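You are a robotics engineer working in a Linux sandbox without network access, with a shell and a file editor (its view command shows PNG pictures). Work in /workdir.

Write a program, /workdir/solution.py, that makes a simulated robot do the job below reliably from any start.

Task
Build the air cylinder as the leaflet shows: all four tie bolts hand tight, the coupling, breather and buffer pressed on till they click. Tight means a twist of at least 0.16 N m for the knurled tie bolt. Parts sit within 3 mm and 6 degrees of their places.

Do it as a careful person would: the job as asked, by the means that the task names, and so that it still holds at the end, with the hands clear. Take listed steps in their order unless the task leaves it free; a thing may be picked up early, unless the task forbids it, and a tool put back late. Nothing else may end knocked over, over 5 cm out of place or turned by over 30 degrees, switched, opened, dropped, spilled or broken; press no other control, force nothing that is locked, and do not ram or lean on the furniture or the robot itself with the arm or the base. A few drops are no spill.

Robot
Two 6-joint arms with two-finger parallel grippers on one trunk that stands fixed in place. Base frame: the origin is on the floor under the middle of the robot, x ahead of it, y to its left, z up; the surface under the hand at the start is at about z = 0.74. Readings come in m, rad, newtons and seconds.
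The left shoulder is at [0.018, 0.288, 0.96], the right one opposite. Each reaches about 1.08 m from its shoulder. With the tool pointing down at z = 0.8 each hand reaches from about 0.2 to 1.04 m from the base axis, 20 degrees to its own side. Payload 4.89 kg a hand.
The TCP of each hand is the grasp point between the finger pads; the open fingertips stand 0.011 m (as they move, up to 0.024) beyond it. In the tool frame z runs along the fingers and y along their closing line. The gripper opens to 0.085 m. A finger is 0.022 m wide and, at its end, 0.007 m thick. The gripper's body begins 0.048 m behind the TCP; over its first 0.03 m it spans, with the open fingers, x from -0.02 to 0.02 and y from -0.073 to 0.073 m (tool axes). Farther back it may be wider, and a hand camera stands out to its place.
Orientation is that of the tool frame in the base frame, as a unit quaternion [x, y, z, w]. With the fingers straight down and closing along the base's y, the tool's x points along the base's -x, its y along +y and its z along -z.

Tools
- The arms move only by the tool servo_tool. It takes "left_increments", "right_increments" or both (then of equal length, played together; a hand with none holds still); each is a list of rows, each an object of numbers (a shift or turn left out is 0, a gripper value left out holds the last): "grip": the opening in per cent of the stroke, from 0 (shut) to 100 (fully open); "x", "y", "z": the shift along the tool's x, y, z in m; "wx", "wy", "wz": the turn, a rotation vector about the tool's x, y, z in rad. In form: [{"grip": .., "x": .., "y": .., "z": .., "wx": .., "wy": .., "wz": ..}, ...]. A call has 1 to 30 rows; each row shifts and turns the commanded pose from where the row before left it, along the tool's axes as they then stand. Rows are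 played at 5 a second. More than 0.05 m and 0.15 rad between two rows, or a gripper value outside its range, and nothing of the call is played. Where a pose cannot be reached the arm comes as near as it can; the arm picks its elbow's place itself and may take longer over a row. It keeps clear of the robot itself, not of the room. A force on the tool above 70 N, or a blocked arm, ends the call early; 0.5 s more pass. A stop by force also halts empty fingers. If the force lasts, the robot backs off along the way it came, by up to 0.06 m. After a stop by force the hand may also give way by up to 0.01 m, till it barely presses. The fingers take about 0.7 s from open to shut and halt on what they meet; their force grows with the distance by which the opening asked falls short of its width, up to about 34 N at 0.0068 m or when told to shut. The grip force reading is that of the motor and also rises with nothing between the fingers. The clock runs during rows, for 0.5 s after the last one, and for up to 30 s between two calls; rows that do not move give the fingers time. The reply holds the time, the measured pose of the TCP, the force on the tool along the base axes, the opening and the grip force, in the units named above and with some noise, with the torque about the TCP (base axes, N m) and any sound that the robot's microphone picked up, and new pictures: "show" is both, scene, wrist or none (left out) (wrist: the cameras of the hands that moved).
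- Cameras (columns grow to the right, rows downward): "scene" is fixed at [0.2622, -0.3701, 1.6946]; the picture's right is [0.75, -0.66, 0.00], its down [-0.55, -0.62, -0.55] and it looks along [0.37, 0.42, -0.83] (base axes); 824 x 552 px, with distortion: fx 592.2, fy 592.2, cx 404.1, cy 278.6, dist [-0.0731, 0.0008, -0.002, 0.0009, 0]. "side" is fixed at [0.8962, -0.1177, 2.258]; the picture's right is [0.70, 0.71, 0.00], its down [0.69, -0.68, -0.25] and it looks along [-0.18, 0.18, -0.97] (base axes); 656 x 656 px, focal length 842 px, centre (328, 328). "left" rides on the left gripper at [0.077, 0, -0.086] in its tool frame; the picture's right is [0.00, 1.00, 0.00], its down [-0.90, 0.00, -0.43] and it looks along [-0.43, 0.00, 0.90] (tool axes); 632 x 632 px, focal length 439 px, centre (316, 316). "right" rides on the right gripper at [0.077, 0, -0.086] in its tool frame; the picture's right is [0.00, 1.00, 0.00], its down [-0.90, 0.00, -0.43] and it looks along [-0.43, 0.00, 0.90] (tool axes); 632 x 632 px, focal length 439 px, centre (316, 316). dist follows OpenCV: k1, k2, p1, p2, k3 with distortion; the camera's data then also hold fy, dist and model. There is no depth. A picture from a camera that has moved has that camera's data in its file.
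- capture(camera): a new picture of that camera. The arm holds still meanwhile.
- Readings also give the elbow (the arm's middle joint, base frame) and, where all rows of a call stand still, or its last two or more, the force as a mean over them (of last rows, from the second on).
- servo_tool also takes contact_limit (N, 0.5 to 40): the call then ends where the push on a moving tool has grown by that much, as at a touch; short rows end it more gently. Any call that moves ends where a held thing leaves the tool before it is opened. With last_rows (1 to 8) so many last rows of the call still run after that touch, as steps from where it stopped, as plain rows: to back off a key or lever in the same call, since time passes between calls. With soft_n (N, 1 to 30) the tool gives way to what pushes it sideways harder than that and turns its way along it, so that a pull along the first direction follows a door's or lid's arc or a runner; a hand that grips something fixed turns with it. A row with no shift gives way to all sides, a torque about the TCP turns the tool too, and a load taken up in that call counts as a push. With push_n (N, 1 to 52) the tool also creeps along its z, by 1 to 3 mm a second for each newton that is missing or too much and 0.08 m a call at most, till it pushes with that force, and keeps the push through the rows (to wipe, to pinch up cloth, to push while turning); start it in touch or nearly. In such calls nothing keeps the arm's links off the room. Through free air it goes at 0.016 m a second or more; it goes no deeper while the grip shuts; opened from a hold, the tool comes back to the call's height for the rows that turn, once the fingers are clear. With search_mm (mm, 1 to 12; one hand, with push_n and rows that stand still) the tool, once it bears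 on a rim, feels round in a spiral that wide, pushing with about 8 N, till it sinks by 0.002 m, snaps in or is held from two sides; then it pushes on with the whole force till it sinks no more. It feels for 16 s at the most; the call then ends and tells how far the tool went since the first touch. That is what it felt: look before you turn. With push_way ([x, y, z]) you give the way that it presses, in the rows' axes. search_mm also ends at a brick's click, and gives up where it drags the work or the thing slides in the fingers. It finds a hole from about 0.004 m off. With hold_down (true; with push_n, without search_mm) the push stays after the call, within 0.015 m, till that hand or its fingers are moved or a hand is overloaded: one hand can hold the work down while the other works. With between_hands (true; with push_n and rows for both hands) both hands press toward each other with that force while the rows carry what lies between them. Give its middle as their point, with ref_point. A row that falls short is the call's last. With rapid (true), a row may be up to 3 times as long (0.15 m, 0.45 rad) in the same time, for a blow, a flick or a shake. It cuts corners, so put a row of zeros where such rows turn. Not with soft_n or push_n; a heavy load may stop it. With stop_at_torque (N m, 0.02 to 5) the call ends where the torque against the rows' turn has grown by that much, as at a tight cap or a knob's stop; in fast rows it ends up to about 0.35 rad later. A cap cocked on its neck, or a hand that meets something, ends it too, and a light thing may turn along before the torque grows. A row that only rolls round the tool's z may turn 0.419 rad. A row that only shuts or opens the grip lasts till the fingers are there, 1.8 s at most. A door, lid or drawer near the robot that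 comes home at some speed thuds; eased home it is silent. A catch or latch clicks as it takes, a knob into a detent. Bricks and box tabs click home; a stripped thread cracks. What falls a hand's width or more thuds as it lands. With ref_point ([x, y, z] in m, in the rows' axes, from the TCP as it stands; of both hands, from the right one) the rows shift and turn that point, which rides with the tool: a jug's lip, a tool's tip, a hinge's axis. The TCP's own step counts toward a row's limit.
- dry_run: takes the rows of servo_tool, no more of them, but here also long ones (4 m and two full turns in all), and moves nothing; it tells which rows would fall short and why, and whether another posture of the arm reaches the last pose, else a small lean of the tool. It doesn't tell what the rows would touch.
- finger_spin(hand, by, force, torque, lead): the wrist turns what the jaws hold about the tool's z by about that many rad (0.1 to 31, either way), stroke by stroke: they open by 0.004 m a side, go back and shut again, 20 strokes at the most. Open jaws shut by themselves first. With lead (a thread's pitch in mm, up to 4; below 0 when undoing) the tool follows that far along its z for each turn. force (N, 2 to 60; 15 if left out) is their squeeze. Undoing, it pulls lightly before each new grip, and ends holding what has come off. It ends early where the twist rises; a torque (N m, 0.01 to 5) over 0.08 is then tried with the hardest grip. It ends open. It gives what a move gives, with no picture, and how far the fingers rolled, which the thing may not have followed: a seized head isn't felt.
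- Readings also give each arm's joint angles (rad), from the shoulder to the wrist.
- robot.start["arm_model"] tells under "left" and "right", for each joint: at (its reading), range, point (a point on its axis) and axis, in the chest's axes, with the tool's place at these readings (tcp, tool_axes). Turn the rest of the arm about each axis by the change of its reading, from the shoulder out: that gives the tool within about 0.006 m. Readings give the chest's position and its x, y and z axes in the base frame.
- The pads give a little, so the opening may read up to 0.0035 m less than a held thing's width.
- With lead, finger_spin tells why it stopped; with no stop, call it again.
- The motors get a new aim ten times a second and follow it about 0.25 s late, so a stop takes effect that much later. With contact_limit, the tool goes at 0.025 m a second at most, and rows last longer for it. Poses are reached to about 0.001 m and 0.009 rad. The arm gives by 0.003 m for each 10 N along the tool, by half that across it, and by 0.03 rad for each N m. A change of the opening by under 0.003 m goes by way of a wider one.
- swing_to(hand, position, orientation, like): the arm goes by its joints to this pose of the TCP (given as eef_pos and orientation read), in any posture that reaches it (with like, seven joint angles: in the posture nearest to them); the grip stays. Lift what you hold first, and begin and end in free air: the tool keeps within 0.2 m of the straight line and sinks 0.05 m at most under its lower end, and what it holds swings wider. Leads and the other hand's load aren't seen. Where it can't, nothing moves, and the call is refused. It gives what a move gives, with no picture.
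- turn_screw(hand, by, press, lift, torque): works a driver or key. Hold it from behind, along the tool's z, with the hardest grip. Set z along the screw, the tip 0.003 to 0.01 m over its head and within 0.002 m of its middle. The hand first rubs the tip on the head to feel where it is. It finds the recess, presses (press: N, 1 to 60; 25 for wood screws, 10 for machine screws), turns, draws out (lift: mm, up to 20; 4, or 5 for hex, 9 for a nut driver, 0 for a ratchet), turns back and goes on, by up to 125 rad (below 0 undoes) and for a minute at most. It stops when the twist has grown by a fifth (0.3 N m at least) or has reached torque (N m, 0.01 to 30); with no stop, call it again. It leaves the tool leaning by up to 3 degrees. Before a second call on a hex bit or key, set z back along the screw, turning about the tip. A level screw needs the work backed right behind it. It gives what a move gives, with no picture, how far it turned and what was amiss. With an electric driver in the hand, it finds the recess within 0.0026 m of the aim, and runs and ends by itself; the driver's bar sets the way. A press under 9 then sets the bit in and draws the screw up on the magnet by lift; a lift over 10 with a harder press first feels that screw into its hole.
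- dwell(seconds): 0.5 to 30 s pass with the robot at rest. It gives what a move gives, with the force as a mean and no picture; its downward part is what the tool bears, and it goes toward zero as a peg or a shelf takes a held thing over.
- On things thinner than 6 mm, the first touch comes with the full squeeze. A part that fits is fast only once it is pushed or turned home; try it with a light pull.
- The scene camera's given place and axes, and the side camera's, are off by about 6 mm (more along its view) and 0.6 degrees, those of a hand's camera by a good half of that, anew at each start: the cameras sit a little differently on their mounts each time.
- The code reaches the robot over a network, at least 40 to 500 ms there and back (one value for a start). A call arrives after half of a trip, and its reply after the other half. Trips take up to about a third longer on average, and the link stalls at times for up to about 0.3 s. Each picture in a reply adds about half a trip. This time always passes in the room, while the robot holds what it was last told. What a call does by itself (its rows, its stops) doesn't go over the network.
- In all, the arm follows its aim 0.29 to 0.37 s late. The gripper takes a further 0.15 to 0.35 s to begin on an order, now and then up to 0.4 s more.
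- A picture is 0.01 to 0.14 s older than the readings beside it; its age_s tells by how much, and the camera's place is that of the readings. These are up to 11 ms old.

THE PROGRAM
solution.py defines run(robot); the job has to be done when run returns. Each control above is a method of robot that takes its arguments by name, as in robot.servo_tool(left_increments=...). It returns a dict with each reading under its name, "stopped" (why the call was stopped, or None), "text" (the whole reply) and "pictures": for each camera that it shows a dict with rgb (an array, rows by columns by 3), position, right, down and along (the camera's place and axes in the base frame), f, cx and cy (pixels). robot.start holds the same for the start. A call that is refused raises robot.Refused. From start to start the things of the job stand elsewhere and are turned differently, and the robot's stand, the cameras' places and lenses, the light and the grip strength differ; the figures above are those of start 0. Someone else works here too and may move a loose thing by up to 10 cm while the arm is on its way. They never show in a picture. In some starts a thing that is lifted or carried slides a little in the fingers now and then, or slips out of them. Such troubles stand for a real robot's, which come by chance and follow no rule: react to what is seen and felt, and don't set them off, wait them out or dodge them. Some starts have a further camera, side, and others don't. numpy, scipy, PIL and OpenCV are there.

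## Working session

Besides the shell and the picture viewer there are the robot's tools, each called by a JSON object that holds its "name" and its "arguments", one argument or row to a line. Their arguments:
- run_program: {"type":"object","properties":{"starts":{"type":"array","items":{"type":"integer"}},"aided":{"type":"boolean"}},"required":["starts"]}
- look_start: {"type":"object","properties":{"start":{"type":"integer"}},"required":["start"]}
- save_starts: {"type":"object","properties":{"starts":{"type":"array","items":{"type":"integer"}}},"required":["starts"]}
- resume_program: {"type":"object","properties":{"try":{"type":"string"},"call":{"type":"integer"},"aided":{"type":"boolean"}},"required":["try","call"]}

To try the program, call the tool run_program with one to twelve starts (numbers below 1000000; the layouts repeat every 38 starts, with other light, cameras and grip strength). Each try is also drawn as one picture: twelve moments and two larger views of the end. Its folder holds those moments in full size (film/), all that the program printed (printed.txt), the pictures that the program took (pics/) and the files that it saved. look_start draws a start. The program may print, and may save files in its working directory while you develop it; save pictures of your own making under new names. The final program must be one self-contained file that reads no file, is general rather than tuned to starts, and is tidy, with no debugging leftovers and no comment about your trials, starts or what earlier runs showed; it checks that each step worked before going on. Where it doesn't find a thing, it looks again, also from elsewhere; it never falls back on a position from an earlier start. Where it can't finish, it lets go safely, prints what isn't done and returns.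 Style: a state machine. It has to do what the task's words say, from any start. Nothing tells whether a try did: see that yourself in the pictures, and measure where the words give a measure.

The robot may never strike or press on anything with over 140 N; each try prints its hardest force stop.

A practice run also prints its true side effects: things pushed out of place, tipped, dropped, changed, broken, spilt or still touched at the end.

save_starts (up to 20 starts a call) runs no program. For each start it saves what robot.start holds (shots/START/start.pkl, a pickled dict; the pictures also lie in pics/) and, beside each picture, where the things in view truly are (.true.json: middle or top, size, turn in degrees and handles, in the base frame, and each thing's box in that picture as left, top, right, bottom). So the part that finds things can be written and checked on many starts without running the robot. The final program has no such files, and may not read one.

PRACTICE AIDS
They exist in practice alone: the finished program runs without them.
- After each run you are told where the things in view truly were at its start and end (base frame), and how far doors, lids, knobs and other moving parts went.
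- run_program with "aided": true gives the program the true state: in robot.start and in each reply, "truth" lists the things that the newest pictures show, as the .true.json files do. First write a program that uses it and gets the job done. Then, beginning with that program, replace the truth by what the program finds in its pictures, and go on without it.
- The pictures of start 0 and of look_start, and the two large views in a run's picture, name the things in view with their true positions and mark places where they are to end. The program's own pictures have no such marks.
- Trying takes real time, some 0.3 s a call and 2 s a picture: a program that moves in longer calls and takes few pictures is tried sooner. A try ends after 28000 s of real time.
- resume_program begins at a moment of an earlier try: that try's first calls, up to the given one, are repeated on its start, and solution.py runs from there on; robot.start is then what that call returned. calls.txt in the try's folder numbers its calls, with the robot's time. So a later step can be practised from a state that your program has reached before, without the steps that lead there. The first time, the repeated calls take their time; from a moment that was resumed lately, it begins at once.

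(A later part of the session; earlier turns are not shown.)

{"name": "run_program", "arguments": {
  "starts": [4,5,6,8,11,12,14,15,17,18,20,21]
}}

```text
start 4: the program ran to its end; ended at 1722 s after 735 calls; force stops 0; side effects: none; picture: runs/024_start4/film.png
truly, at the start (base frame, m): cushion ring middle [0.699, -0.328, 0.766], turned -94.0 degrees; cylinder barrel middle [0.917, -0.076, 0.782], turned 148.0 degrees; piston middle [0.762, 0.423, 0.798], turned 55.0 degrees; stop tube middle [0.867, 0.157, 0.751], turned -122.0 degrees; return spring middle [0.701, 0.338, 0.767], turned -168.0 degrees; cylinder head middle [0.741, 0.192, 0.755], turned 20.0 degrees; rod bush middle [0.799, -0.457, 0.748], turned 54.0 degrees; knurled tie bolt middle [0.83, -0.178, 0.81], turned -64.0 degrees; knurled tie bolt middle [0.854, -0.222, 0.81], turned -64.0 degrees; knurled tie bolt middle [0.877, -0.269, 0.81], turned -64.0 degrees; knurled tie bolt middle [0.898, -0.312, 0.81], turned -64.0 degrees; inlet coupling middle [0.599, 0.024, 0.758], turned -16.0 degrees; breather middle [0.652, -0.042, 0.755], turned 171.0 degrees; rod buffer middle [0.816, -0.387, 0.748], turned 55.0 degrees; fittings board middle [0.701, -0.304, 0.754], turned -94.0 degrees; cylinder base middle [0.8, 0.0, 0.758], turned -90.0 degrees
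truly, at the end (base frame, m): cushion ring middle [0.805, -0.001, 0.774], turned -84.0 degrees; cylinder barrel middle [0.804, 0.0, 0.808], turned 146.0 degrees; piston middle [0.804, 0.0, 0.835], turned 34.0 degrees; stop tube middle [0.805, 0.0, 0.802], turned -115.0 degrees; cylinder head middle [0.804, 0.0, 0.86], turned -90.0 degrees; rod bush middle [0.804, 0.0, 0.871], turned 76.0 degrees; knurled tie bolt middle [0.835, 0.029, 0.825], turned -42.0 degrees; knurled tie bolt middle [0.775, -0.03, 0.825], turned -44.0 degrees; knurled tie bolt middle [0.835, -0.031, 0.825], turned -65.0 degrees; knurled tie bolt middle [0.775, 0.03, 0.825], turned -120.0 degrees; inlet coupling middle [0.751, -0.001, 0.773], turned 3.0 degrees; breather middle [0.773, 0.0, 0.868], turned -134.0 degrees; rod buffer middle [0.804, 0.0, 0.892], turned 75.0 degrees; fittings board middle [0.701, -0.304, 0.754], turned -94.0 degrees
The air cylinder is built.

start 5: the program ran to its end; ended at 1736 s after 749 calls; force stops 0; side effects: none; picture: runs/024_start5/film.png
truly, at the start (base frame, m): cushion ring middle [0.798, -0.444, 0.766], turned -107.0 degrees; cylinder barrel middle [0.703, 0.067, 0.782], turned -143.0 degrees; piston middle [0.872, 0.059, 0.798], turned -165.0 degrees; stop tube middle [0.761, 0.318, 0.751], turned 11.0 degrees; return spring middle [0.748, 0.255, 0.767], turned 38.0 degrees; cylinder head middle [0.903, 0.335, 0.755], turned 148.0 degrees; rod bush middle [0.646, -0.395, 0.748], turned 125.0 degrees; knurled tie bolt middle [0.938, -0.266, 0.81], turned -90.0 degrees; knurled tie bolt middle [0.94, -0.316, 0.81], turned -90.0 degrees; knurled tie bolt middle [0.94, -0.369, 0.81], turned -90.0 degrees; knurled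 tie bolt middle [0.94, -0.416, 0.81], turned -90.0 degrees; inlet coupling middle [0.676, -0.248, 0.758], turned -47.0 degrees; breather middle [0.669, -0.04, 0.755], turned -60.0 degrees; rod buffer middle [0.802, 0.049, 0.748], turned 92.0 degrees; fittings board middle [0.805, -0.42, 0.754], turned -107.0 degrees
truly, at the end (base frame, m): cushion ring middle [0.806, -0.099, 0.774], turned -88.0 degrees; cylinder barrel middle [0.806, -0.099, 0.808], turned -164.0 degrees; piston middle [0.806, -0.099, 0.835], turned -166.0 degrees; stop tube middle [0.806, -0.099, 0.802], turned 58.0 degrees; return spring middle [0.806, -0.098, 0.818], turned 22.0 degrees; cylinder head middle [0.806, -0.099, 0.86], turned -90.0 degrees; rod bush middle [0.806, -0.099, 0.871], turned 145.0 degrees; knurled tie bolt middle [0.836, -0.069, 0.825], turned -166.0 degrees; knurled tie bolt middle [0.776, -0.129, 0.825], turned -147.0 degrees; knurled tie bolt middle [0.836, -0.129, 0.825], turned -90.0 degrees; knurled tie bolt middle [0.776, -0.069, 0.825], turned -130.0 degrees; inlet coupling middle [0.752, -0.099, 0.773], turned -47.0 degrees; breather middle [0.775, -0.098, 0.868], turned -9.0 degrees; rod buffer middle [0.806, -0.099, 0.892], turned 82.0 degrees
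Setback: the breather is blocked
The air cylinder is built.

start 6: the program ran to its end; ended at 1697 s after 685 calls; force stops 0; side effects: none; picture: runs/024_start6/film.png
truly, at the start (base frame, m): cushion ring middle [0.733, -0.223, 0.766], turned -78.0 degrees; cylinder barrel middle [0.971, 0.113, 0.782], turned -132.0 degrees; piston middle [0.662, 0.064, 0.798], turned -12.0 degrees; stop tube middle [0.761, 0.183, 0.751], turned -115.0 degrees; return spring middle [0.802, 0.374, 0.767], turned 19.0 degrees; cylinder head middle [0.935, 0.213, 0.755], turned 83.0 degrees; rod bush middle [0.617, -0.022, 0.748], turned 114.0 degrees; knurled tie bolt middle [0.911, -0.127, 0.81], turned -79.0 degrees; knurled tie bolt middle [0.923, -0.176, 0.81], turned -79.0 degrees; knurled tie bolt middle [0.933, -0.227, 0.81], turned -79.0 degrees; knurled tie bolt middle [0.942, -0.274, 0.81], turned -79.0 degrees; inlet coupling middle [0.701, 0.003, 0.758], turned 178.0 degrees; breather middle [0.613, -0.278, 0.755], turned 13.0 degrees; rod buffer middle [0.7, 0.188, 0.748], turned 5.0 degrees; fittings board middle [0.728, -0.198, 0.754], turned -78.0 degrees; cylinder base middle [0.8, 0.05, 0.758], turned -90.0 degrees
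truly, at the end (base frame, m): cushion ring middle [0.804, 0.05, 0.774], turned -79.0 degrees; cylinder barrel middle [0.804, 0.05, 0.808], turned -132.0 degrees; piston middle [0.805, 0.05, 0.835], turned -2.0 degrees; stop tube middle [0.805, 0.05, 0.802], turned -72.0 degrees; return spring middle [0.802, 0.051, 0.818], turned -8.0 degrees; cylinder head middle [0.804, 0.05, 0.86], turned -90.0 degrees; rod bush middle [0.804, 0.05, 0.871], turned 90.0 degrees; knurled tie bolt middle [0.835, 0.08, 0.825], turned -154.0 degrees; knurled tie bolt middle [0.774, 0.02, 0.825], turned -140.0 degrees; knurled tie bolt middle [0.834, 0.02, 0.825], turned -177.0 degrees; knurled tie bolt middle [0.775, 0.08, 0.825], turned -132.0 degrees; inlet coupling middle [0.75, 0.05, 0.773], turned 177.0 degrees; breather middle [0.773, 0.05, 0.868], turned 87.0 degrees; rod buffer middle [0.805, 0.05, 0.892], turned 4.0 degrees
The air cylinder is built.

start 8: the program ran to its end; ended at 1923 s after 751 calls; force stops 0; side effects: none; picture: runs/024_start8/film.png
truly, at the start (base frame, m): cushion ring middle [0.682, -0.267, 0.766], turned -89.0 degrees; cylinder barrel middle [0.936, 0.052, 0.782], turned 46.0 degrees; piston middle [0.855, 0.242, 0.798], turned -17.0 degrees; stop tube middle [0.705, 0.143, 0.751], turned -178.0 degrees; return spring middle [0.653, 0.283, 0.767], turned 86.0 degrees; cylinder head middle [0.949, 0.318, 0.755], turned 16.0 degrees; rod bush middle [0.767, -0.465, 0.748], turned -46.0 degrees; knurled tie bolt middle [0.915, -0.158, 0.81], turned -127.0 degrees; knurled tie bolt middle [0.886, -0.199, 0.81], turned -127.0 degrees; knurled tie bolt middle [0.854, -0.241, 0.81], turned -127.0 degrees; knurled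 tie bolt middle [0.826, -0.279, 0.81], turned -127.0 degrees; inlet coupling middle [0.602, -0.034, 0.758], turned -66.0 degrees; breather middle [0.611, 0.049, 0.755], turned -119.0 degrees; rod buffer middle [0.617, -0.295, 0.748], turned 111.0 degrees; fittings board middle [0.681, -0.242, 0.754], turned -89.0 degrees; cylinder base middle [0.8, 0.0, 0.758], turned -90.0 degrees
truly, at the end (base frame, m): cushion ring middle [0.804, 0.0, 0.774], turned -79.0 degrees; cylinder barrel middle [0.804, 0.0, 0.808], turned 46.0 degrees; piston middle [0.804, 0.0, 0.835], turned -26.0 degrees; stop tube middle [0.804, 0.0, 0.802], turned -157.0 degrees; return spring middle [0.803, 0.0, 0.818], turned 99.0 degrees; cylinder head middle [0.804, 0.0, 0.86], turned -90.0 degrees; rod bush middle [0.804, 0.0, 0.871], turned -26.0 degrees; knurled tie bolt middle [0.834, 0.03, 0.825], turned -161.0 degrees; knurled tie bolt middle [0.774, -0.03, 0.825], turned -136.0 degrees; knurled tie bolt middle [0.834, -0.03, 0.825], turned 175.0 degrees; knurled tie bolt middle [0.774, 0.03, 0.825], turned -180.0 degrees; inlet coupling middle [0.75, 0.0, 0.773], turned -89.0 degrees; breather middle [0.773, 0.0, 0.868], turned -65.0 degrees; rod buffer middle [0.804, 0.0, 0.892], turned 120.0 degrees; fittings board middle [0.681, -0.242, 0.754], turned -89.0 degrees
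Setback: the spring slipped out of the fingers
The air cylinder is built.

start 11: the program ran to its end; ended at 2363 s after 769 calls; force stops 4, the hardest at 106 N; side effects: none; picture: runs/024_start11/film.png
truly, at the start (base frame, m): cushion ring middle [0.745, -0.231, 0.766], turned -79.0 degrees; cylinder barrel middle [0.797, 0.383, 0.782], turned 134.0 degrees; piston middle [0.811, 0.264, 0.798], turned 14.0 degrees; stop tube middle [0.762, 0.201, 0.751], turned 82.0 degrees; return spring middle [0.769, 0.498, 0.767], turned 113.0 degrees; cylinder head middle [0.967, 0.224, 0.755], turned -139.0 degrees; rod bush middle [0.683, -0.406, 0.748], turned 101.0 degrees; knurled tie bolt middle [0.902, -0.19, 0.81], turned -79.0 degrees; knurled tie bolt middle [0.913, -0.239, 0.81], turned -79.0 degrees; knurled tie bolt middle [0.922, -0.29, 0.81], turned -79.0 degrees; knurled tie bolt middle [0.931, -0.337, 0.81], turned -79.0 degrees; inlet coupling middle [0.668, -0.02, 0.758], turned 138.0 degrees; breather middle [0.645, 0.163, 0.755], turned 162.0 degrees; rod buffer middle [0.663, 0.044, 0.748], turned 36.0 degrees; cylinder base middle [0.8, 0.05, 0.758], turned -90.0 degrees; fittings board middle [0.74, -0.207, 0.754], turned -79.0 degrees
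truly, at the end (base frame, m): cushion ring middle [0.796, -0.03, 0.75], turned -74.0 degrees; cylinder barrel middle [0.785, -0.075, 0.782], turned 125.0 degrees; piston middle [0.785, -0.074, 0.798], turned 5.0 degrees; stop tube middle [0.785, -0.075, 0.765], turned 107.0 degrees; cylinder head middle [0.785, -0.075, 0.834], turned -92.0 degrees; rod bush middle [0.785, -0.075, 0.845], turned 106.0 degrees; knurled tie bolt middle [0.902, -0.19, 0.81], turned -79.0 degrees; knurled tie bolt middle [0.913, -0.239, 0.81], turned -79.0 degrees; knurled tie bolt middle [0.922, -0.29, 0.81], turned -79.0 degrees; knurled tie bolt middle [0.931, -0.337, 0.81], turned -79.0 degrees; inlet coupling middle [0.751, 0.05, 0.773], turned 129.0 degrees; breather middle [0.645, 0.163, 0.755], turned 162.0 degrees; rod buffer middle [0.663, 0.044, 0.748], turned 36.0 degrees
Setback: the barrel slipped out of the fingers
Setback: the bush does not go in
Setback: the bush does not go in
Setback: the right arm was stopped on its way
Setback: the right arm was stopped on its way
Setback: the right arm was stopped on its way
Setback: the bush slipped out of the fingers
Setback: the bush is no longer where it was
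Setback: the bush is no longer where it was
Setback: the bush is no longer where it was
Setback: the bush is no longer where it was
Setback: the bush is no longer where it was
Setback: the bush is no longer where it was
Setback: the bush is no longer where it was
Setback: the bush is no longer where it was
Setback: the bush is no longer where it was
Not done: fitting the bush, fitting the bolt, fitting the bolt, fitting the bolt, fitting the bolt, fitting the breather, fitting the buffer, tightening the tie bolts

start 12: the program ran to its end; ended at 2184 s after 911 calls; force stops 0; side effects: none; picture: runs/024_start12/film.png
truly, at the start (base frame, m): cushion ring middle [0.718, -0.209, 0.766], turned -93.0 degrees; cylinder barrel middle [0.651, 0.085, 0.782], turned -148.0 degrees; piston middle [0.668, 0.347, 0.798], turned -24.0 degrees; stop tube middle [0.891, 0.215, 0.751], turned -92.0 degrees; return spring middle [0.898, 0.488, 0.767], turned 8.0 degrees; cylinder head middle [0.887, 0.352, 0.755], turned -51.0 degrees; rod bush middle [0.639, -0.017, 0.748], turned -150.0 degrees; knurled tie bolt middle [0.819, -0.139, 0.81], turned -58.0 degrees; knurled tie bolt middle [0.846, -0.181, 0.81], turned -58.0 degrees; knurled tie bolt middle [0.874, -0.225, 0.81], turned -58.0 degrees; knurled tie bolt middle [0.899, -0.266, 0.81], turned -58.0 degrees; inlet coupling middle [0.766, -0.035, 0.758], turned -114.0 degrees; breather middle [0.727, 0.223, 0.755], turned -92.0 degrees; rod buffer middle [0.624, -0.177, 0.748], turned 146.0 degrees; fittings board middle [0.72, -0.184, 0.754], turned -93.0 degrees; bolt stand middle [0.86, -0.203, 0.765], turned -58.0 degrees
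truly, at the end (base frame, m): cushion ring middle [0.805, 0.099, 0.774], turned -93.0 degrees; cylinder barrel middle [0.805, 0.1, 0.808], turned -137.0 degrees; piston middle [0.805, 0.1, 0.835], turned -34.0 degrees; stop tube middle [0.805, 0.1, 0.802], turned -87.0 degrees; return spring middle [0.804, 0.1, 0.818], turned -6.0 degrees; cylinder head middle [0.805, 0.099, 0.86], turned -90.0 degrees; rod bush middle [0.805, 0.1, 0.871], turned -134.0 degrees; knurled tie bolt middle [0.835, 0.13, 0.825], turned -43.0 degrees; knurled tie bolt middle [0.775, 0.07, 0.825], turned -37.0 degrees; knurled tie bolt middle [0.835, 0.07, 0.825], turned -49.0 degrees; knurled tie bolt middle [0.775, 0.13, 0.825], turned -62.0 degrees; inlet coupling middle [0.751, 0.1, 0.773], turned -124.0 degrees; breather middle [0.774, 0.1, 0.868], turned -179.0 degrees; rod buffer middle [0.805, 0.1, 0.892], turned 177.0 degrees
Setback: the breather slipped out of the fingers
Setback: the breather is not between the fingers
Setback: the breather is not between the fingers
The air cylinder is built.

start 14: the program crashed; ended at 4484 s after 1536 calls; force stops 0; side effects: cy bolt1 is still touched; picture: runs/024_start14/film.png
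truly, at the start (base frame, m): cushion ring middle [0.769, -0.454, 0.766], turned -77.0 degrees; cylinder barrel middle [0.845, 0.064, 0.782], turned 85.0 degrees; piston middle [0.796, 0.132, 0.798], turned -13.0 degrees; stop tube middle [0.717, 0.13, 0.751], turned -144.0 degrees; return spring middle [0.931, 0.254, 0.767], turned -65.0 degrees; cylinder head middle [0.809, 0.313, 0.755], turned -4.0 degrees; rod bush middle [0.713, -0.217, 0.748], turned 122.0 degrees; knurled tie bolt middle [0.891, -0.275, 0.81], turned -95.0 degrees; knurled tie bolt middle [0.889, -0.325, 0.81], turned -95.0 degrees; knurled tie bolt middle [0.884, -0.377, 0.81], turned -95.0 degrees; knurled tie bolt middle [0.88, -0.425, 0.81], turned -95.0 degrees; inlet coupling middle [0.693, 0.012, 0.758], turned 12.0 degrees; breather middle [0.926, -0.487, 0.755], turned -11.0 degrees; rod buffer middle [0.654, -0.291, 0.748], turned -163.0 degrees; cylinder base middle [0.8, -0.1, 0.758], turned -90.0 degrees
truly, at the end (base frame, m): cushion ring middle [0.803, -0.1, 0.774], turned -60.0 degrees; cylinder barrel middle [0.804, -0.1, 0.808], turned 83.0 degrees; piston middle [0.804, -0.1, 0.835], turned -15.0 degrees; stop tube middle [0.804, -0.1, 0.802], turned -157.0 degrees; return spring middle [0.803, -0.099, 0.818], turned -62.0 degrees; cylinder head middle [0.804, -0.1, 0.86], turned -91.0 degrees; rod bush middle [0.804, -0.1, 0.871], turned 133.0 degrees; knurled tie bolt middle [0.834, -0.07, 0.825], turned -171.0 degrees; knurled tie bolt middle [0.773, -0.129, 0.825], turned -160.0 degrees; knurled tie bolt middle [0.833, -0.13, 0.825], turned 148.0 degrees; knurled tie bolt middle [0.774, -0.069, 0.825], turned -162.0 degrees; inlet coupling middle [0.75, -0.099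, 0.773], turned 26.0 degrees; breather middle [0.926, -0.487, 0.755], turned -11.0 degrees; rod buffer middle [0.654, -0.291, 0.748], turned -163.0 degrees; cylinder base middle [0.799, -0.1, 0.758], turned -91.0 degrees; bolt stand middle [0.885, -0.351, 0.765], turned -95.0 degrees
Setback: the bush slipped out of the fingers
Setback: the tie bolts do not get tight
Setback: the tie bolts do not get tight
Traceback (most recent call last):
  File "solution.py", line 2020, in run
    job.run()
    ~~~~~~~^^
  File "solution.py", line 1464, in run
    state = state()
  File "solution.py", line 1994, in g
    try: r=f(self)
           ~^^^^^^
  File "solution.py", line 1912, in tighten
    turned = [self.turn_bolt(step, 250, TIGHT, firmly=True) for step in BOLTS]
              ~~~~~~~~~~~~~~^^^^^^^^^^^^^^^^^^^^^^^^^^^^^^^
  File "solution.py", line 1896, in turn_bolt
    arm.grip(step.width + 9)
    ~~~~~~~~^^^^^^^^^^^^^^^^
  File "solution.py", line 876, in grip
    self.servo([{'grip': float(np.clip(100 * gap / STROKE, 0, 100))}, {}, {}])
    ~~~~~~~~~~^^^^^^^^^^^^^^^^^^^^^^^^^^^^^^^^^^^^^^^^^^^^^^^^^^^^^^^^^^^^^^^^
  File "solution.py", line 1943, in servo
    if _time.time()-_S['t0']>LIMIT: raise SystemError('watchdog')
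                                    ^^^^^^^^^^^^^^^^^^^^^^^^^^^^^
SystemError: watchdog

start 15: the program ran to its end; ended at 2093 s after 870 calls; force stops 0; side effects: none; picture: runs/024_start15/film.png
truly, at the start (base frame, m): cushion ring middle [0.672, -0.366, 0.766], turned -81.0 degrees; cylinder barrel middle [0.639, 0.002, 0.782], turned -178.0 degrees; piston middle [0.971, 0.162, 0.798], turned 1.0 degrees; stop tube middle [0.872, 0.164, 0.751], turned 105.0 degrees; return spring middle [0.85, 0.271, 0.767], turned 81.0 degrees; cylinder head middle [0.779, 0.128, 0.755], turned -70.0 degrees; rod bush middle [0.687, -0.499, 0.748], turned 59.0 degrees; knurled tie bolt middle [0.82, -0.267, 0.81], turned -97.0 degrees; knurled tie bolt middle [0.815, -0.317, 0.81], turned -97.0 degrees; knurled tie bolt middle [0.809, -0.369, 0.81], turned -97.0 degrees; knurled tie bolt middle [0.803, -0.417, 0.81], turned -97.0 degrees; inlet coupling middle [0.821, -0.514, 0.758], turned -5.0 degrees; breather middle [0.953, -0.287, 0.755], turned -111.0 degrees; rod buffer middle [0.729, -0.178, 0.748], turned -179.0 degrees; fittings board middle [0.668, -0.341, 0.754], turned -81.0 degrees; bolt stand middle [0.811, -0.343, 0.765], turned -97.0 degrees
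truly, at the end (base frame, m): cushion ring middle [0.805, -0.051, 0.774], turned -71.0 degrees; cylinder barrel middle [0.805, -0.05, 0.808], turned -158.0 degrees; piston middle [0.806, -0.05, 0.835], turned 1.0 degrees; stop tube middle [0.805, -0.05, 0.802], turned 124.0 degrees; return spring middle [0.805, -0.049, 0.818], turned 87.0 degrees; cylinder head middle [0.805, -0.05, 0.86], turned -90.0 degrees; rod bush middle [0.805, -0.05, 0.871], turned 136.0 degrees; knurled tie bolt middle [0.835, -0.02, 0.825], turned -155.0 degrees; knurled tie bolt middle [0.775, -0.08, 0.825], turned -138.0 degrees; knurled tie bolt middle [0.835, -0.08, 0.825], turned 167.0 degrees; knurled tie bolt middle [0.775, -0.02, 0.825], turned -140.0 degrees; inlet coupling middle [0.751, -0.05, 0.773], turned 25.0 degrees; breather middle [0.774, -0.05, 0.868], turned -39.0 degrees; rod buffer middle [0.794, 0.114, 0.751], turned 131.0 degrees; cylinder base middle [0.8, -0.05, 0.758], turned -90.0 degrees; leaflet middle [1.147, -0.002, 0.873], turned -95.0 degrees
Setback: the spring slipped out of the fingers
Setback: the buffer slipped out of the fingers
Setback: the left arm was stopped on its way
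Setback: the left arm was stopped on its way
Setback: the left arm was stopped on its way
Setback: the left arm was stopped on its way
Setback: the left arm was stopped on its way
Setback: the left arm was stopped on its way
Setback: the left arm was stopped on its way
Setback: the left arm was stopped on its way
Setback: the left arm was stopped on its way
Setback: the left arm was stopped on its way
Setback: the left arm was stopped on its way
Setback: the left arm was stopped on its way
Setback: the left arm was stopped on its way
Setback: the left arm was stopped on its way
Setback: the left arm was stopped on its way
Setback: the left arm was stopped on its way
Not done: fitting the buffer

start 17: the program ran to its end; ended at 1740 s after 713 calls; force stops 0; side effects: none; picture: runs/024_start17/film.png
truly, at the start (base frame, m): cushion ring middle [0.769, -0.39, 0.766], turned -75.0 degrees; cylinder barrel middle [0.714, 0.224, 0.782], turned 14.0 degrees; piston middle [0.923, -0.012, 0.798], turned 91.0 degrees; stop tube middle [0.674, 0.042, 0.751], turned 0.0 degrees; return spring middle [0.897, 0.21, 0.767], turned 146.0 degrees; cylinder head middle [0.649, 0.365, 0.755], turned -92.0 degrees; rod bush middle [0.901, -0.486, 0.748], turned -2.0 degrees; knurled tie bolt middle [0.919, -0.221, 0.81], turned -99.0 degrees; knurled tie bolt middle [0.912, -0.271, 0.81], turned -99.0 degrees; knurled tie bolt middle [0.903, -0.323, 0.81], turned -99.0 degrees; knurled tie bolt middle [0.896, -0.37, 0.81], turned -99.0 degrees; inlet coupling middle [0.702, -0.214, 0.758], turned -10.0 degrees; breather middle [0.624, -0.474, 0.755], turned 52.0 degrees; rod buffer middle [0.678, -0.149, 0.748], turned -52.0 degrees; cylinder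 base middle [0.8, -0.1, 0.758], turned -90.0 degrees; fittings board middle [0.763, -0.365, 0.754], turned -75.0 degrees
truly, at the end (base frame, m): cushion ring middle [0.804, -0.1, 0.774], turned -55.0 degrees; cylinder barrel middle [0.805, -0.1, 0.808], turned 13.0 degrees; piston middle [0.805, -0.1, 0.835], turned 81.0 degrees; stop tube middle [0.805, -0.1, 0.802], turned -43.0 degrees; return spring middle [0.807, -0.1, 0.818], turned 139.0 degrees; cylinder head middle [0.804, -0.1, 0.86], turned -90.0 degrees; rod bush middle [0.804, -0.1, 0.871], turned 21.0 degrees; knurled tie bolt middle [0.834, -0.07, 0.825], turned -152.0 degrees; knurled tie bolt middle [0.775, -0.13, 0.825], turned -139.0 degrees; knurled tie bolt middle [0.835, -0.13, 0.825], turned 165.0 degrees; knurled tie bolt middle [0.774, -0.07, 0.825], turned -143.0 degrees; inlet coupling middle [0.75, -0.1, 0.773], turned -10.0 degrees; breather middle [0.773, -0.1, 0.868], turned 143.0 degrees; rod buffer middle [0.805, -0.1, 0.892], turned -53.0 degrees
The air cylinder is built.

start 18: the program ran to its end; ended at 1816 s after 740 calls; force stops 0; side effects: none; picture: runs/024_start18/film.png
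truly, at the start (base frame, m): cushion ring middle [0.689, -0.179, 0.766], turned -90.0 degrees; cylinder barrel middle [0.663, 0.424, 0.782], turned -9.0 degrees; piston middle [0.929, 0.137, 0.798], turned 37.0 degrees; stop tube middle [0.644, 0.281, 0.751], turned -118.0 degrees; return spring middle [0.77, 0.526, 0.767], turned -20.0 degrees; cylinder head middle [0.78, 0.313, 0.755], turned -96.0 degrees; rod bush middle [0.901, -0.226, 0.748], turned 83.0 degrees; knurled tie bolt middle [0.833, -0.083, 0.81], turned -100.0 degrees; knurled tie bolt middle [0.825, -0.133, 0.81], turned -100.0 degrees; knurled tie bolt middle [0.816, -0.185, 0.81], turned -100.0 degrees; knurled tie bolt middle [0.808, -0.231, 0.81], turned -100.0 degrees; inlet coupling middle [0.664, -0.304, 0.758], turned 8.0 degrees; breather middle [0.688, 0.221, 0.755], turned -131.0 degrees; rod buffer middle [0.678, 0.009, 0.748], turned -43.0 degrees; fittings board middle [0.689, -0.154, 0.754], turned -90.0 degrees; cylinder base middle [0.8, 0.1, 0.758], turned -90.0 degrees
truly, at the end (base frame, m): cushion ring middle [0.805, 0.099, 0.774], turned -91.0 degrees; cylinder barrel middle [0.805, 0.099, 0.808], turned -31.0 degrees; piston middle [0.805, 0.099, 0.835], turned 35.0 degrees; stop tube middle [0.806, 0.099, 0.802], turned -133.0 degrees; cylinder head middle [0.805, 0.099, 0.86], turned -91.0 degrees; rod bush middle [0.806, 0.099, 0.871], turned 70.0 degrees; knurled tie bolt middle [0.836, 0.129, 0.825], turned -58.0 degrees; knurled tie bolt middle [0.775, 0.069, 0.825], turned -128.0 degrees; knurled tie bolt middle [0.835, 0.069, 0.825], turned -164.0 degrees; knurled tie bolt middle [0.776, 0.129, 0.825], turned -102.0 degrees; inlet coupling middle [0.751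, 0.1, 0.773], turned 16.0 degrees; breather middle [0.774, 0.1, 0.868], turned 161.0 degrees; rod buffer middle [0.805, 0.099, 0.892], turned -3.0 degrees
The air cylinder is built.

start 20: the program ran to its end; ended at 1991 s after 829 calls; force stops 0; side effects: none; picture: runs/024_start20/film.png
truly, at the start (base frame, m): cushion ring middle [0.737, -0.414, 0.766], turned -99.0 degrees; cylinder barrel middle [0.66, 0.175, 0.782], turned 20.0 degrees; piston middle [0.737, 0.322, 0.798], turned 66.0 degrees; stop tube middle [0.922, -0.013, 0.751], turned -168.0 degrees; return spring middle [0.631, 0.036, 0.767], turned 179.0 degrees; cylinder head middle [0.875, 0.303, 0.755], turned -45.0 degrees; rod bush middle [0.666, -0.344, 0.748], turned 109.0 degrees; knurled tie bolt middle [0.898, -0.304, 0.81], turned -66.0 degrees; knurled tie bolt middle [0.92, -0.349, 0.81], turned -66.0 degrees; knurled tie bolt middle [0.941, -0.397, 0.81], turned -66.0 degrees; knurled tie bolt middle [0.96, -0.44, 0.81], turned -66.0 degrees; inlet coupling middle [0.645, -0.459, 0.758], turned 157.0 degrees; breather middle [0.684, -0.167, 0.755], turned 121.0 degrees; rod buffer middle [0.637, -0.384, 0.748], turned -67.0 degrees; cylinder base middle [0.8, -0.1, 0.758], turned -90.0 degrees; fittings board middle [0.741, -0.39, 0.754], turned -99.0 degrees
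truly, at the end (base frame, m): cushion ring middle [0.806, -0.1, 0.774], turned -79.0 degrees; cylinder barrel middle [0.805, -0.1, 0.808], turned -1.0 degrees; piston middle [0.805, -0.101, 0.835], turned 56.0 degrees; stop tube middle [0.805, -0.101, 0.802], turned -170.0 degrees; return spring middle [0.803, -0.101, 0.818], turned 152.0 degrees; cylinder head middle [0.805, -0.1, 0.86], turned -90.0 degrees; rod bush middle [0.805, -0.1, 0.871], turned 36.0 degrees; knurled tie bolt middle [0.835, -0.07, 0.825], turned -60.0 degrees; knurled tie bolt middle [0.775, -0.13, 0.825], turned -46.0 degrees; knurled tie bolt middle [0.835, -0.13, 0.825], turned -82.0 degrees; knurled tie bolt middle [0.775, -0.07, 0.825], turned -110.0 degrees; inlet coupling middle [0.751, -0.1, 0.773], turned -178.0 degrees; breather middle [0.774, -0.1, 0.868], turned -171.0 degrees; rod buffer middle [0.805, -0.101, 0.892], turned -47.0 degrees
Setback: the bush is not between the fingers
The air cylinder is built.

start 21: the program ran to its end; ended at 2163 s after 894 calls; force stops 0; side effects: none; picture: runs/024_start21/film.png
truly, at the start (base frame, m): cushion ring middle [0.703, -0.345, 0.766], turned -81.0 degrees; cylinder barrel middle [0.934, 0.1, 0.782], turned -60.0 degrees; piston middle [0.709, -0.035, 0.798], turned 2.0 degrees; stop tube middle [0.672, 0.045, 0.751], turned 70.0 degrees; return spring middle [0.691, 0.1, 0.767], turned 44.0 degrees; cylinder head middle [0.821, 0.233, 0.755], turned 93.0 degrees; rod bush middle [0.892, -0.498, 0.748], turned 137.0 degrees; knurled tie bolt middle [0.94, -0.282, 0.81], turned -118.0 degrees; knurled tie bolt middle [0.918, -0.327, 0.81], turned -118.0 degrees; knurled tie bolt middle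 [0.894, -0.373, 0.81], turned -118.0 degrees; knurled tie bolt middle [0.872, -0.416, 0.81], turned -118.0 degrees; inlet coupling middle [0.826, -0.17, 0.758], turned -49.0 degrees; breather middle [0.725, -0.091, 0.755], turned -153.0 degrees; rod buffer middle [0.715, 0.035, 0.748], turned -117.0 degrees; fittings board middle [0.699, -0.32, 0.754], turned -81.0 degrees
truly, at the end (base frame, m): cushion ring middle [0.855, -0.05, 0.774], turned -71.0 degrees; cylinder barrel middle [0.855, -0.049, 0.808], turned -61.0 degrees; piston middle [0.855, -0.049, 0.835], turned -9.0 degrees; stop tube middle [0.854, -0.049, 0.802], turned 45.0 degrees; return spring middle [0.852, -0.05, 0.818], turned 26.0 degrees; cylinder head middle [0.855, -0.05, 0.86], turned -90.0 degrees; rod bush middle [0.855, -0.049, 0.871], turned -161.0 degrees; knurled tie bolt middle [0.885, -0.02, 0.825], turned -141.0 degrees; knurled tie bolt middle [0.825, -0.08, 0.825], turned -145.0 degrees; knurled tie bolt middle [0.885, -0.08, 0.825], turned 159.0 degrees; knurled tie bolt middle [0.825, -0.02, 0.825], turned -162.0 degrees; inlet coupling middle [0.801, -0.05, 0.773], turned -49.0 degrees; breather middle [0.824, -0.049, 0.868], turned -109.0 degrees; rod buffer middle [0.855, -0.049, 0.892], turned -127.0 degrees; fittings board middle [0.699, -0.32, 0.754], turned -81.0 degrees
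Setback: the bolt slipped out of the fingers
Setback: the bolt slipped out of the fingers
The air cylinder is built.
```

```bash
cd /workdir; W=135 ./lg 024_start11 | sed -n '/CARRY barrel/,/INSERT bush/p' | grep -v "^APPROACH\|^GRASP\|^RELEASE\|^CARRY" | awk '{k=$0; sub(/fit[0-9]*/,"",k)} k!=p{print} {p=k}' | head -90
```

```text
 #124 l {} [867.5 302 843.2 -1.6 -0.1 -0.1] F [-0.2 0.6 -0.7] T0.01 gap 0.0 r9 the held thing left the tool; the commanded pose is now 
!! TROUBLE Slip('the barrel slipped out of the fingers')
AFTER_SLIP barrel #124 t=330
RECOVER barrel #124 t=330
SURVEY barrel #128 t=340
TAKE_STOCK barrel #159 t=421
 cand barrel 0.62 [817 342 740.] L0 ; 0.62 [817 342 740.] L0 ;
INSPECT barrel #159 t=421
 cand barrel 0.66 [817 342 740.] L0 ; 0.66 [817 342 740.] L0 ;
 untangle 0.66>0.66 [817 342 740.] L0 
 plan left 0 -40 -20 
 fit49 barrel 0.54 at [817 341.8 740 ] d [-0.3 0.3 0 ] lean 0.0 
 #170 l cl5 [817.5 341.4 819 -40.2 -0 0 ] F [-0.7 0.4 0.5] T-0.03 gap 66.5
 fit50 barrel 0.54 at [817.1 341.6 740 ] d [0.1 -0.2 0 ] lean 0.0 
 #176 l {} [817.1 341.9 819.3 -40.2 -0 0 ] F [0.1 0 0.1] T0.01 gap 49.5
INSERT barrel #178 t=492
 fit52 barrel 0.66 at [804.3 49.6 793.4] d [0.4 0.1 -0.4] lean 0.0 
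 #184 l cl5 [804.1 50.6 845.5 -19.8 0.1 -0.1] F [1.3 0.3 -0.3] T-0.02 gap 49.5
VERIFY barrel #186 t=510
 fit55 barrel 0.61 at [804.9 50.5 765.6] d [0.2 0.2 -0.4] lean 0.2 
INSPECT piston #189 t=515
 plan left 0 -10 -20 
 fit60 piston 0.57 at [810.6 263.9 740 ] d [-0 -0.2 0 ] lean 0.0 
 #197 l cl5 [810.7 263.5 854 -9.8 0.1 -0.1] F [0.5 -0.4 -0.1] T-0.00 gap 28.4
 fit61 piston 0.56 at [810.8 263.8 740 ] d [0.2 -0.1 0 ] lean 0.0 
 #201 l {} [810.8 263.5 854.1 -9.8 0.1 -0.1] F [-0.2 0.2 -0.3] T-0.02 gap 12.1
INSERT piston #203 t=552
 fit63 barrel 0.50 at [804.8 50.7 765.6] d [-0.1 0.1 0 ] lean 0.2 
 fit64 piston 0.54 at [803.9 50.9 869.1] d [0.2 0.2 0 ] lean 0.4 
 fit65 piston 0.53 at [803.8 50.8 869.2] d [0.1 0.1 0.1] lean 0.4 
 #208 l cl5 [805.2 50.6 891.3 -20.1 0.6 0.1] F [1.2 0.1 -0.6] T0.05 gap 12.1
VERIFY piston #210 t=572
 fit67 piston 0.78 at [806 50.7 776.2] d [1.2 0.4 -0.8] lean 0.1 
INSPECT tube #213 t=577
 plan left 0 -20 0 
 fit72 tube 0.75 at [761.1 201.2 740 ] d [-0.4 0 0 ] lean 0.0 
 #221 l cl5 [762.9 201 774.1 -19.8 0.2 0.2] F [-0.3 0 0 ] T-0.01 gap 34.2
 fit73 tube 0.61 at [761.4 201.2 740 ] d [0.3 0 0 ] lean 0.0 
 #228 l {} [761.6 202 773.8 -20.1 0.2 -0.4] F [-0.3 -0 -0.1] T-0.00 gap 18.9
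INSERT tube #230 t=618
 fit75 piston 0.73 at [806.1 50.5 776.2] d [0.1 -0.1 0 ] lean 0.1 
 fit76 tube 0.64 at [806.5 52.3 911.8] d [0.1 0.3 -0.1] lean 1.7 
 fit77 tube 0.63 at [806.5 52.3 911.7] d [0.1 0.3 -0.2] lean 1.4 
 #237 l cl5 [808.2 50.3 877.4 0.1 -1.1 0 ] F [-0.6 0.2 0.6] T-0.01 gap 18.9
VERIFY tube #239 t=640
 fit79 tube 0.50 at [805.4 50.5 791.6] d [0.8 0.3 0.6] lean 0.1 
INSPECT spring #242 t=644
 plan left 0 10 -20 
 fit81 spring 0.60 at [768.2 498.2 740 ] d [-0.3 -0 0 ] lean 0.0 
 #250 l cl5 [769.4 498.4 804.3 10.1 -0 -0.1] F [0.5 0.1 0.1] T-0.04 gap 46.2
 fit82 spring 0.48 at [767.2 497.9 740 ] d [-1 -0.2 0 ] lean 0.0 
 #257 l {} [767 497.5 804.8 9.6 -0 -0.1] F [0.1 -0.2 0.3] T0.02 gap 28.9
INSERT spring #260 t=690
 fit84 piston 0.75 at [806 50.6 776.2] d [-0.1 0 0 ] lean 0.1 
 fit85 spring 0.41 at [805 50.1 912 ] d [1.6 -0.2 1.4] lean 0.4 
 fit86 spring 0.38 at [804.9 50 911.7] d [1.5 -0.3 1.1] lean 0.5 
 #267 l cl5 [803.8 51.9 876.9 -20.2 -0.9 0.1] F [0.3 -0.3 -0.1] T0.05 gap 28.9
VERIFY spring #269 t=713
 fit88 spring 0.53 at [804.6 51.4 789.9] d [0.1 1.1 -1.1] lean 0.5 
INSPECT head #272 t=719
 vent 0.39 0.02 0.04 0.08 
 plan left 5 -50 -1 
 fit90 head 0.67 at [966.6 224.7 740 ] d [-0 0.3 0 ] lean 0.0 
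 #280 l cl5 [967.3 224.1 783.3 -50 4.8 0.1] F [0.9 0 0.6] T-0.01 gap 54.3
 fit91 head 0.58 at [966.9 224.5 740 ] d [0.3 -0.2 0 ] lean 0.0 
 #287 l {} [966.5 224.2 783.6 -50 4.8 0.1] F [-0 0.2 0.3] T0.02 gap 38.1
INSERT head #289 t=762
 fit93 piston 0.84 at [806 50.6 776.2] d [0.2 -0.1 0 ] lean 0.1 
 fit94 head 0.58 at [804.9 50.9 906.7] d [-0.1 0.2 -4 ] lean 0.3 
 fit95 head 0.58 at [804.7 50.6 907 ] d [-0.3 -0.2 -3.7] lean 0.5 
 #297 l cl5 [805.7 50.1 903.4 -1 5.3 0.3] F [0.3 0.5 -3.2] T0.01 gap 37.6
 fit97 barrel 0.51 at [805.4 50.5 765.6] d [0.5 0 0 ] lean 0.2 
 fit98 head 0.65 at [806.2 50.6 855.6] d [0.4 0.4 -0.5] lean 0.2 
 #302 l cl5 [805.9 50.2 892.6 -0.5 4.8 0.1] F [-0.6 0.2 -1.8] T-0.00 gap 37.6
VERIFY head #304 t=791
 fit101 head 0.71 at [805.7 50.5 844.9] d [1 0.2 -0.1] lean 0.2 
INSPECT bush #307 t=796
 plan right 0 0 20 
 fit103 bush 0.62 at [682 -405.7 740 ] d [-0.4 -0 0 ] lean 0.0 
 #315 r cl5 [682.2 -406 774.2 -0 -0.1 -0.1] F [-0.7 -0.2 -0.1] T-0.00 gap 41.3
 fit104 bush 0.62 at [682.2 -405.7 740 ] d [0.2 0 0 ] lean 0.0 
 #319 r {} [682.1 -406 774.2 -0 -0.2 -0.1] F [0.1 0.1 0.1] T-0.01 gap 24.5
INSERT bush #322 t=837
```

```bash
cd /workdir; W=300 ./lg 024_start15 | sed -n '/buffer slipped/,$p' | head -16 | cut -c1-260; W=300 ./lg 024_start15 | tail -5; echo; W=135 ./lg 024_start14 | sed -n '/^TIGHTEN/,$p' | grep -v '{}' | head -44
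```

```text
!! TROUBLE Slip('the buffer slipped out of the fingers')
AFTER_SLIP buffer #746 t=1828
RECOVER buffer #746 t=1828
SURVEY buffer #749 t=1834
TAKE_STOCK buffer #780 t=1912
 cand buffer 0.78 [797 -208 740.] L0 ; 0.57 [804 -208 751.] L89 ;
INSPECT buffer #780 t=1912
 cand buffer 0.70 [797 -208 740.] L0 ; 0.48 [801 -213 751.] L90 ;
 untangle 0.70>0.70 [797 -208 740.] L0 
APPROACH buffer #786 t=1942
 plan left 210 -30 -140 RELAY [792.1 112.7 751 ] 88
GRASP buffer #789 t=1965
 fit208 buffer 0.62 at [797.3 -208.6 756 ] d [0.1 -0.6 0 ] lean 180.0 
 #792 l cl5 [785.4 -202.6 770.5 -30 29.8 -0.1] F [0.1 -0.2 0.4] T-0.02 gap 32.0
 fit209 buffer 0.53 at [797.6 -208.6 756 ] d [0.3 0 0 ] lean 180.0 
 #799 l {} [787.3 -203.1 771.8 -30.2 30.2 0.4] F [-0 0.2 0 ] T-0.00 gap 21.9
RECOVER buffer #866 t=2087
 #869 l {} [777.2 101.7 899.3 -135.8 -60.6 -0.1] F [1 0.9 -0.1] T0.01 gap 85.1 left hand out of reach, approached as far as the arm can: row 1 (row 1: the arm would meet the robot's body; s
 #870 l {} [777.2 101.7 899.3 -135.8 -60.6 -0.1] F [0.5 0.3 -0.4] T-0.00 gap 85.1 left hand out of reach, approached as far as the arm can: row 2 (row 2: the arm would meet the robot's body; s
!! TROUBLE Trouble('the left arm was stopped on its way')
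REPORT buffer #870 t=2093

TIGHTEN breather #577 t=1312
 fit171 bolt 0.52 at [835 -70.2 761.6] d [0.5 -0 0 ] lean 0.0 
 #582 r cl6 [834.9 -70.2 904.1 104 0.2 -0 ] F [-0.3 -0.6 0.3] T-0.01 gap 31.7
 #585 r {'stop_at_torque': 0.26} [834.7 -70.1 904.1 20.7 -0 -0.2] F [0.7 -0.2 1.2] T-0.00 gap 22.1
 #586 r {'stop_at_torque': 0.26} [834.9 -69.7 903.8 -62.9 0.2 -0.1] F [-0.2 -0.4 0.4] T-0.00 gap 22.1
 #587 r {'stop_at_torque': 0.26} [835.3 -69.9 903.6 -146.3 0 0.1] F [2.6 -0.4 -0.1] T-0.01 gap 22.1
 fit172 bolt 0.52 at [774.7 -130.1 761.6] d [-0.8 0.4 0 ] lean 0.0 
 #594 r cl6 [775 -130.1 903.7 101.9 -0.1 -0.2] F [0.7 0.2 0 ] T-0.01 gap 30.7
 #597 r {'stop_at_torque': 0.26} [775.2 -130.2 903.4 18.6 -0.2 0 ] F [0 1.3 -1 ] T-0.03 gap 22.2
 #598 r {'stop_at_torque': 0.26} [775.1 -130.2 903.2 -64.9 -0.1 -0.1] F [-1.4 -0.1 0.1] T-0.02 gap 22.2
 #599 r {'stop_at_torque': 0.26} [775.4 -130 903.6 -147.8 0.2 -0.2] F [0 0 0.3] T-0.16 gap 21.8
 fit173 bolt 0.53 at [835.1 -130.1 761.6] d [-0.2 0.2 0 ] lean 0.0 
 #606 r cl6 [835 -130.4 903.5 99.8 0.2 0.1] F [0 0 0.2] T0.03 gap 30.8
 #609 r {'stop_at_torque': 0.26} [835 -130.2 903.4 16.6 -0.1 -0.2] F [0 0.1 0.3] T0.01 gap 21.7
 #610 r {'stop_at_torque': 0.26} [835.1 -130.1 903.2 -66.9 0.1 -0.2] F [0.9 -1.1 -0.8] T-0.03 gap 21.7
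 #611 r {'stop_at_torque': 0.26} [835.4 -130.1 903.2 -150.1 0.2 -0.1] F [-0.3 1.1 -3.9] T-0.04 gap 21.7
 fit174 bolt 0.51 at [774.9 -70.3 761.6] d [-0.5 0.2 0 ] lean 0.0 
 #618 r cl6 [775.4 -69.8 903.7 105.6 -0.3 0 ] F [-0.6 -0.1 -0.1] T-0.01 gap 31.0
 #624 r {'stop_at_torque': 0.26} [774.4 -70.5 904.3 22.6 -0.3 0.1] F [0.1 -0.5 -0.6] T-0.01 gap 22.0
 #625 r {'stop_at_torque': 0.26} [774.5 -69.8 904 -61.1 -0.3 -0 ] F [1.9 2.7 -0.3] T-0.02 gap 22.0
 #626 r {'stop_at_torque': 0.26} [774.7 -70.5 903.8 -144 -0 -0.1] F [0.1 0.4 0.3] T-0.09 gap 21.7
 fit175 bolt 0.51 at [835.1 -70.5 761 ] d [0.1 -0.3 0 ] lean 0.0 
 #633 r cl6 [834.4 -70.8 904.8 103.6 0 0.2] F [-0.2 -0.4 -0.3] T-0.01 gap 31.0
 #639 r {'stop_at_torque': 0.26} [835.2 -69.9 903.7 21 -0 -0.1] F [0.4 0.6 0.7] T-0.08 gap 21.4
 #640 r {'stop_at_torque': 0.26} [835.1 -70.4 903.5 -62.8 -0.2 0.1] F [0.8 0.7 0.1] T-0.13 gap 21.9
 #641 r {'stop_at_torque': 0.26} [835.4 -69.8 903.8 -146 -0.1 0.1] F [0.1 2.6 0.8] T-0.16 gap 21.7
 fit176 bolt 0.52 at [774.7 -130.3 761 ] d [-0 -0.2 0 ] lean 0.0 
 #648 r cl6 [775.2 -129.9 903.5 102.1 -0 -0.2] F [-0.1 0.2 -0.9] T-0.02 gap 30.8
 #654 r {'stop_at_torque': 0.26} [774.9 -130.3 904.5 19 -0.3 -0.2] F [0.2 0.2 -0.3] T-0.12 gap 22.2
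 #655 r {'stop_at_torque': 0.26} [774.8 -129.8 904.3 -64.3 -0.2 -0.1] F [0 -0.2 0.2] T-0.16 gap 22.2
 #656 r {'stop_at_torque': 0.26} [774.8 -130.4 904.3 -148 -0 0 ] F [0.4 -0.3 0.1] T-0.16 gap 21.6
 fit177 bolt 0.54 at [834.8 -130.2 761 ] d [-0.3 -0.2 0 ] lean 0.0 
 #663 r cl6 [834.6 -130.3 904.1 100.9 0 0.2] F [-0.1 -0.3 0.5] T0.03 gap 31.1
 #666 r {'stop_at_torque': 0.26} [834.8 -130.1 904.5 17.7 0.1 -0.4] F [-0.2 -0.7 0.4] T-0.16 gap 21.9
 #667 r {'stop_at_torque': 0.26} [834.8 -130.3 904.3 -66 0 0.2] F [0.1 0.4 0.6] T-0.13 gap 21.5
 #668 r {'stop_at_torque': 0.26} [835 -130.2 904.3 -149.1 -0 0 ] F [0 -0.4 -0.4] T-0.12 gap 21.9
 fit178 bolt 0.50 at [774.9 -70.3 761 ] d [0 -0 0.] lean 0.0 
 #675 r cl6 [775.2 -70.7 903.6 105.5 0.2 -0 ] F [0.3 -0.2 0.5] T0.01 gap 31.1
 #681 r {'stop_at_torque': 0.26} [775.3 -70.2 904.3 23 -0 0 ] F [0.4 -0.6 1.2] T-0.17 gap 21.8
 #682 r {'stop_at_torque': 0.26} [774.9 -70.2 904.1 -60.5 0.1 -0.1] F [0.2 -0.1 0.2] T-0.14 gap 21.5
 #683 r {'stop_at_torque': 0.26} [775 -70.3 904.1 -143.9 -0 -0.1] F [0.3 -0.4 -0.4] T-0.13 gap 22.1
 fit179 bolt 0.52 at [835 -70.2 761 ] d [-0.1 0.2 0 ] lean 0.0 
 #690 r cl6 [834.8 -71 904.4 104.1 0 0.2] F [0.4 -0.1 0.5] T-0.00 gap 30.7
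 #696 r {'stop_at_torque': 0.26} [834.9 -70.1 903.6 21 -0.2 -0.2] F [1.6 -0.8 -0.1] T-0.10 gap 21.9
```

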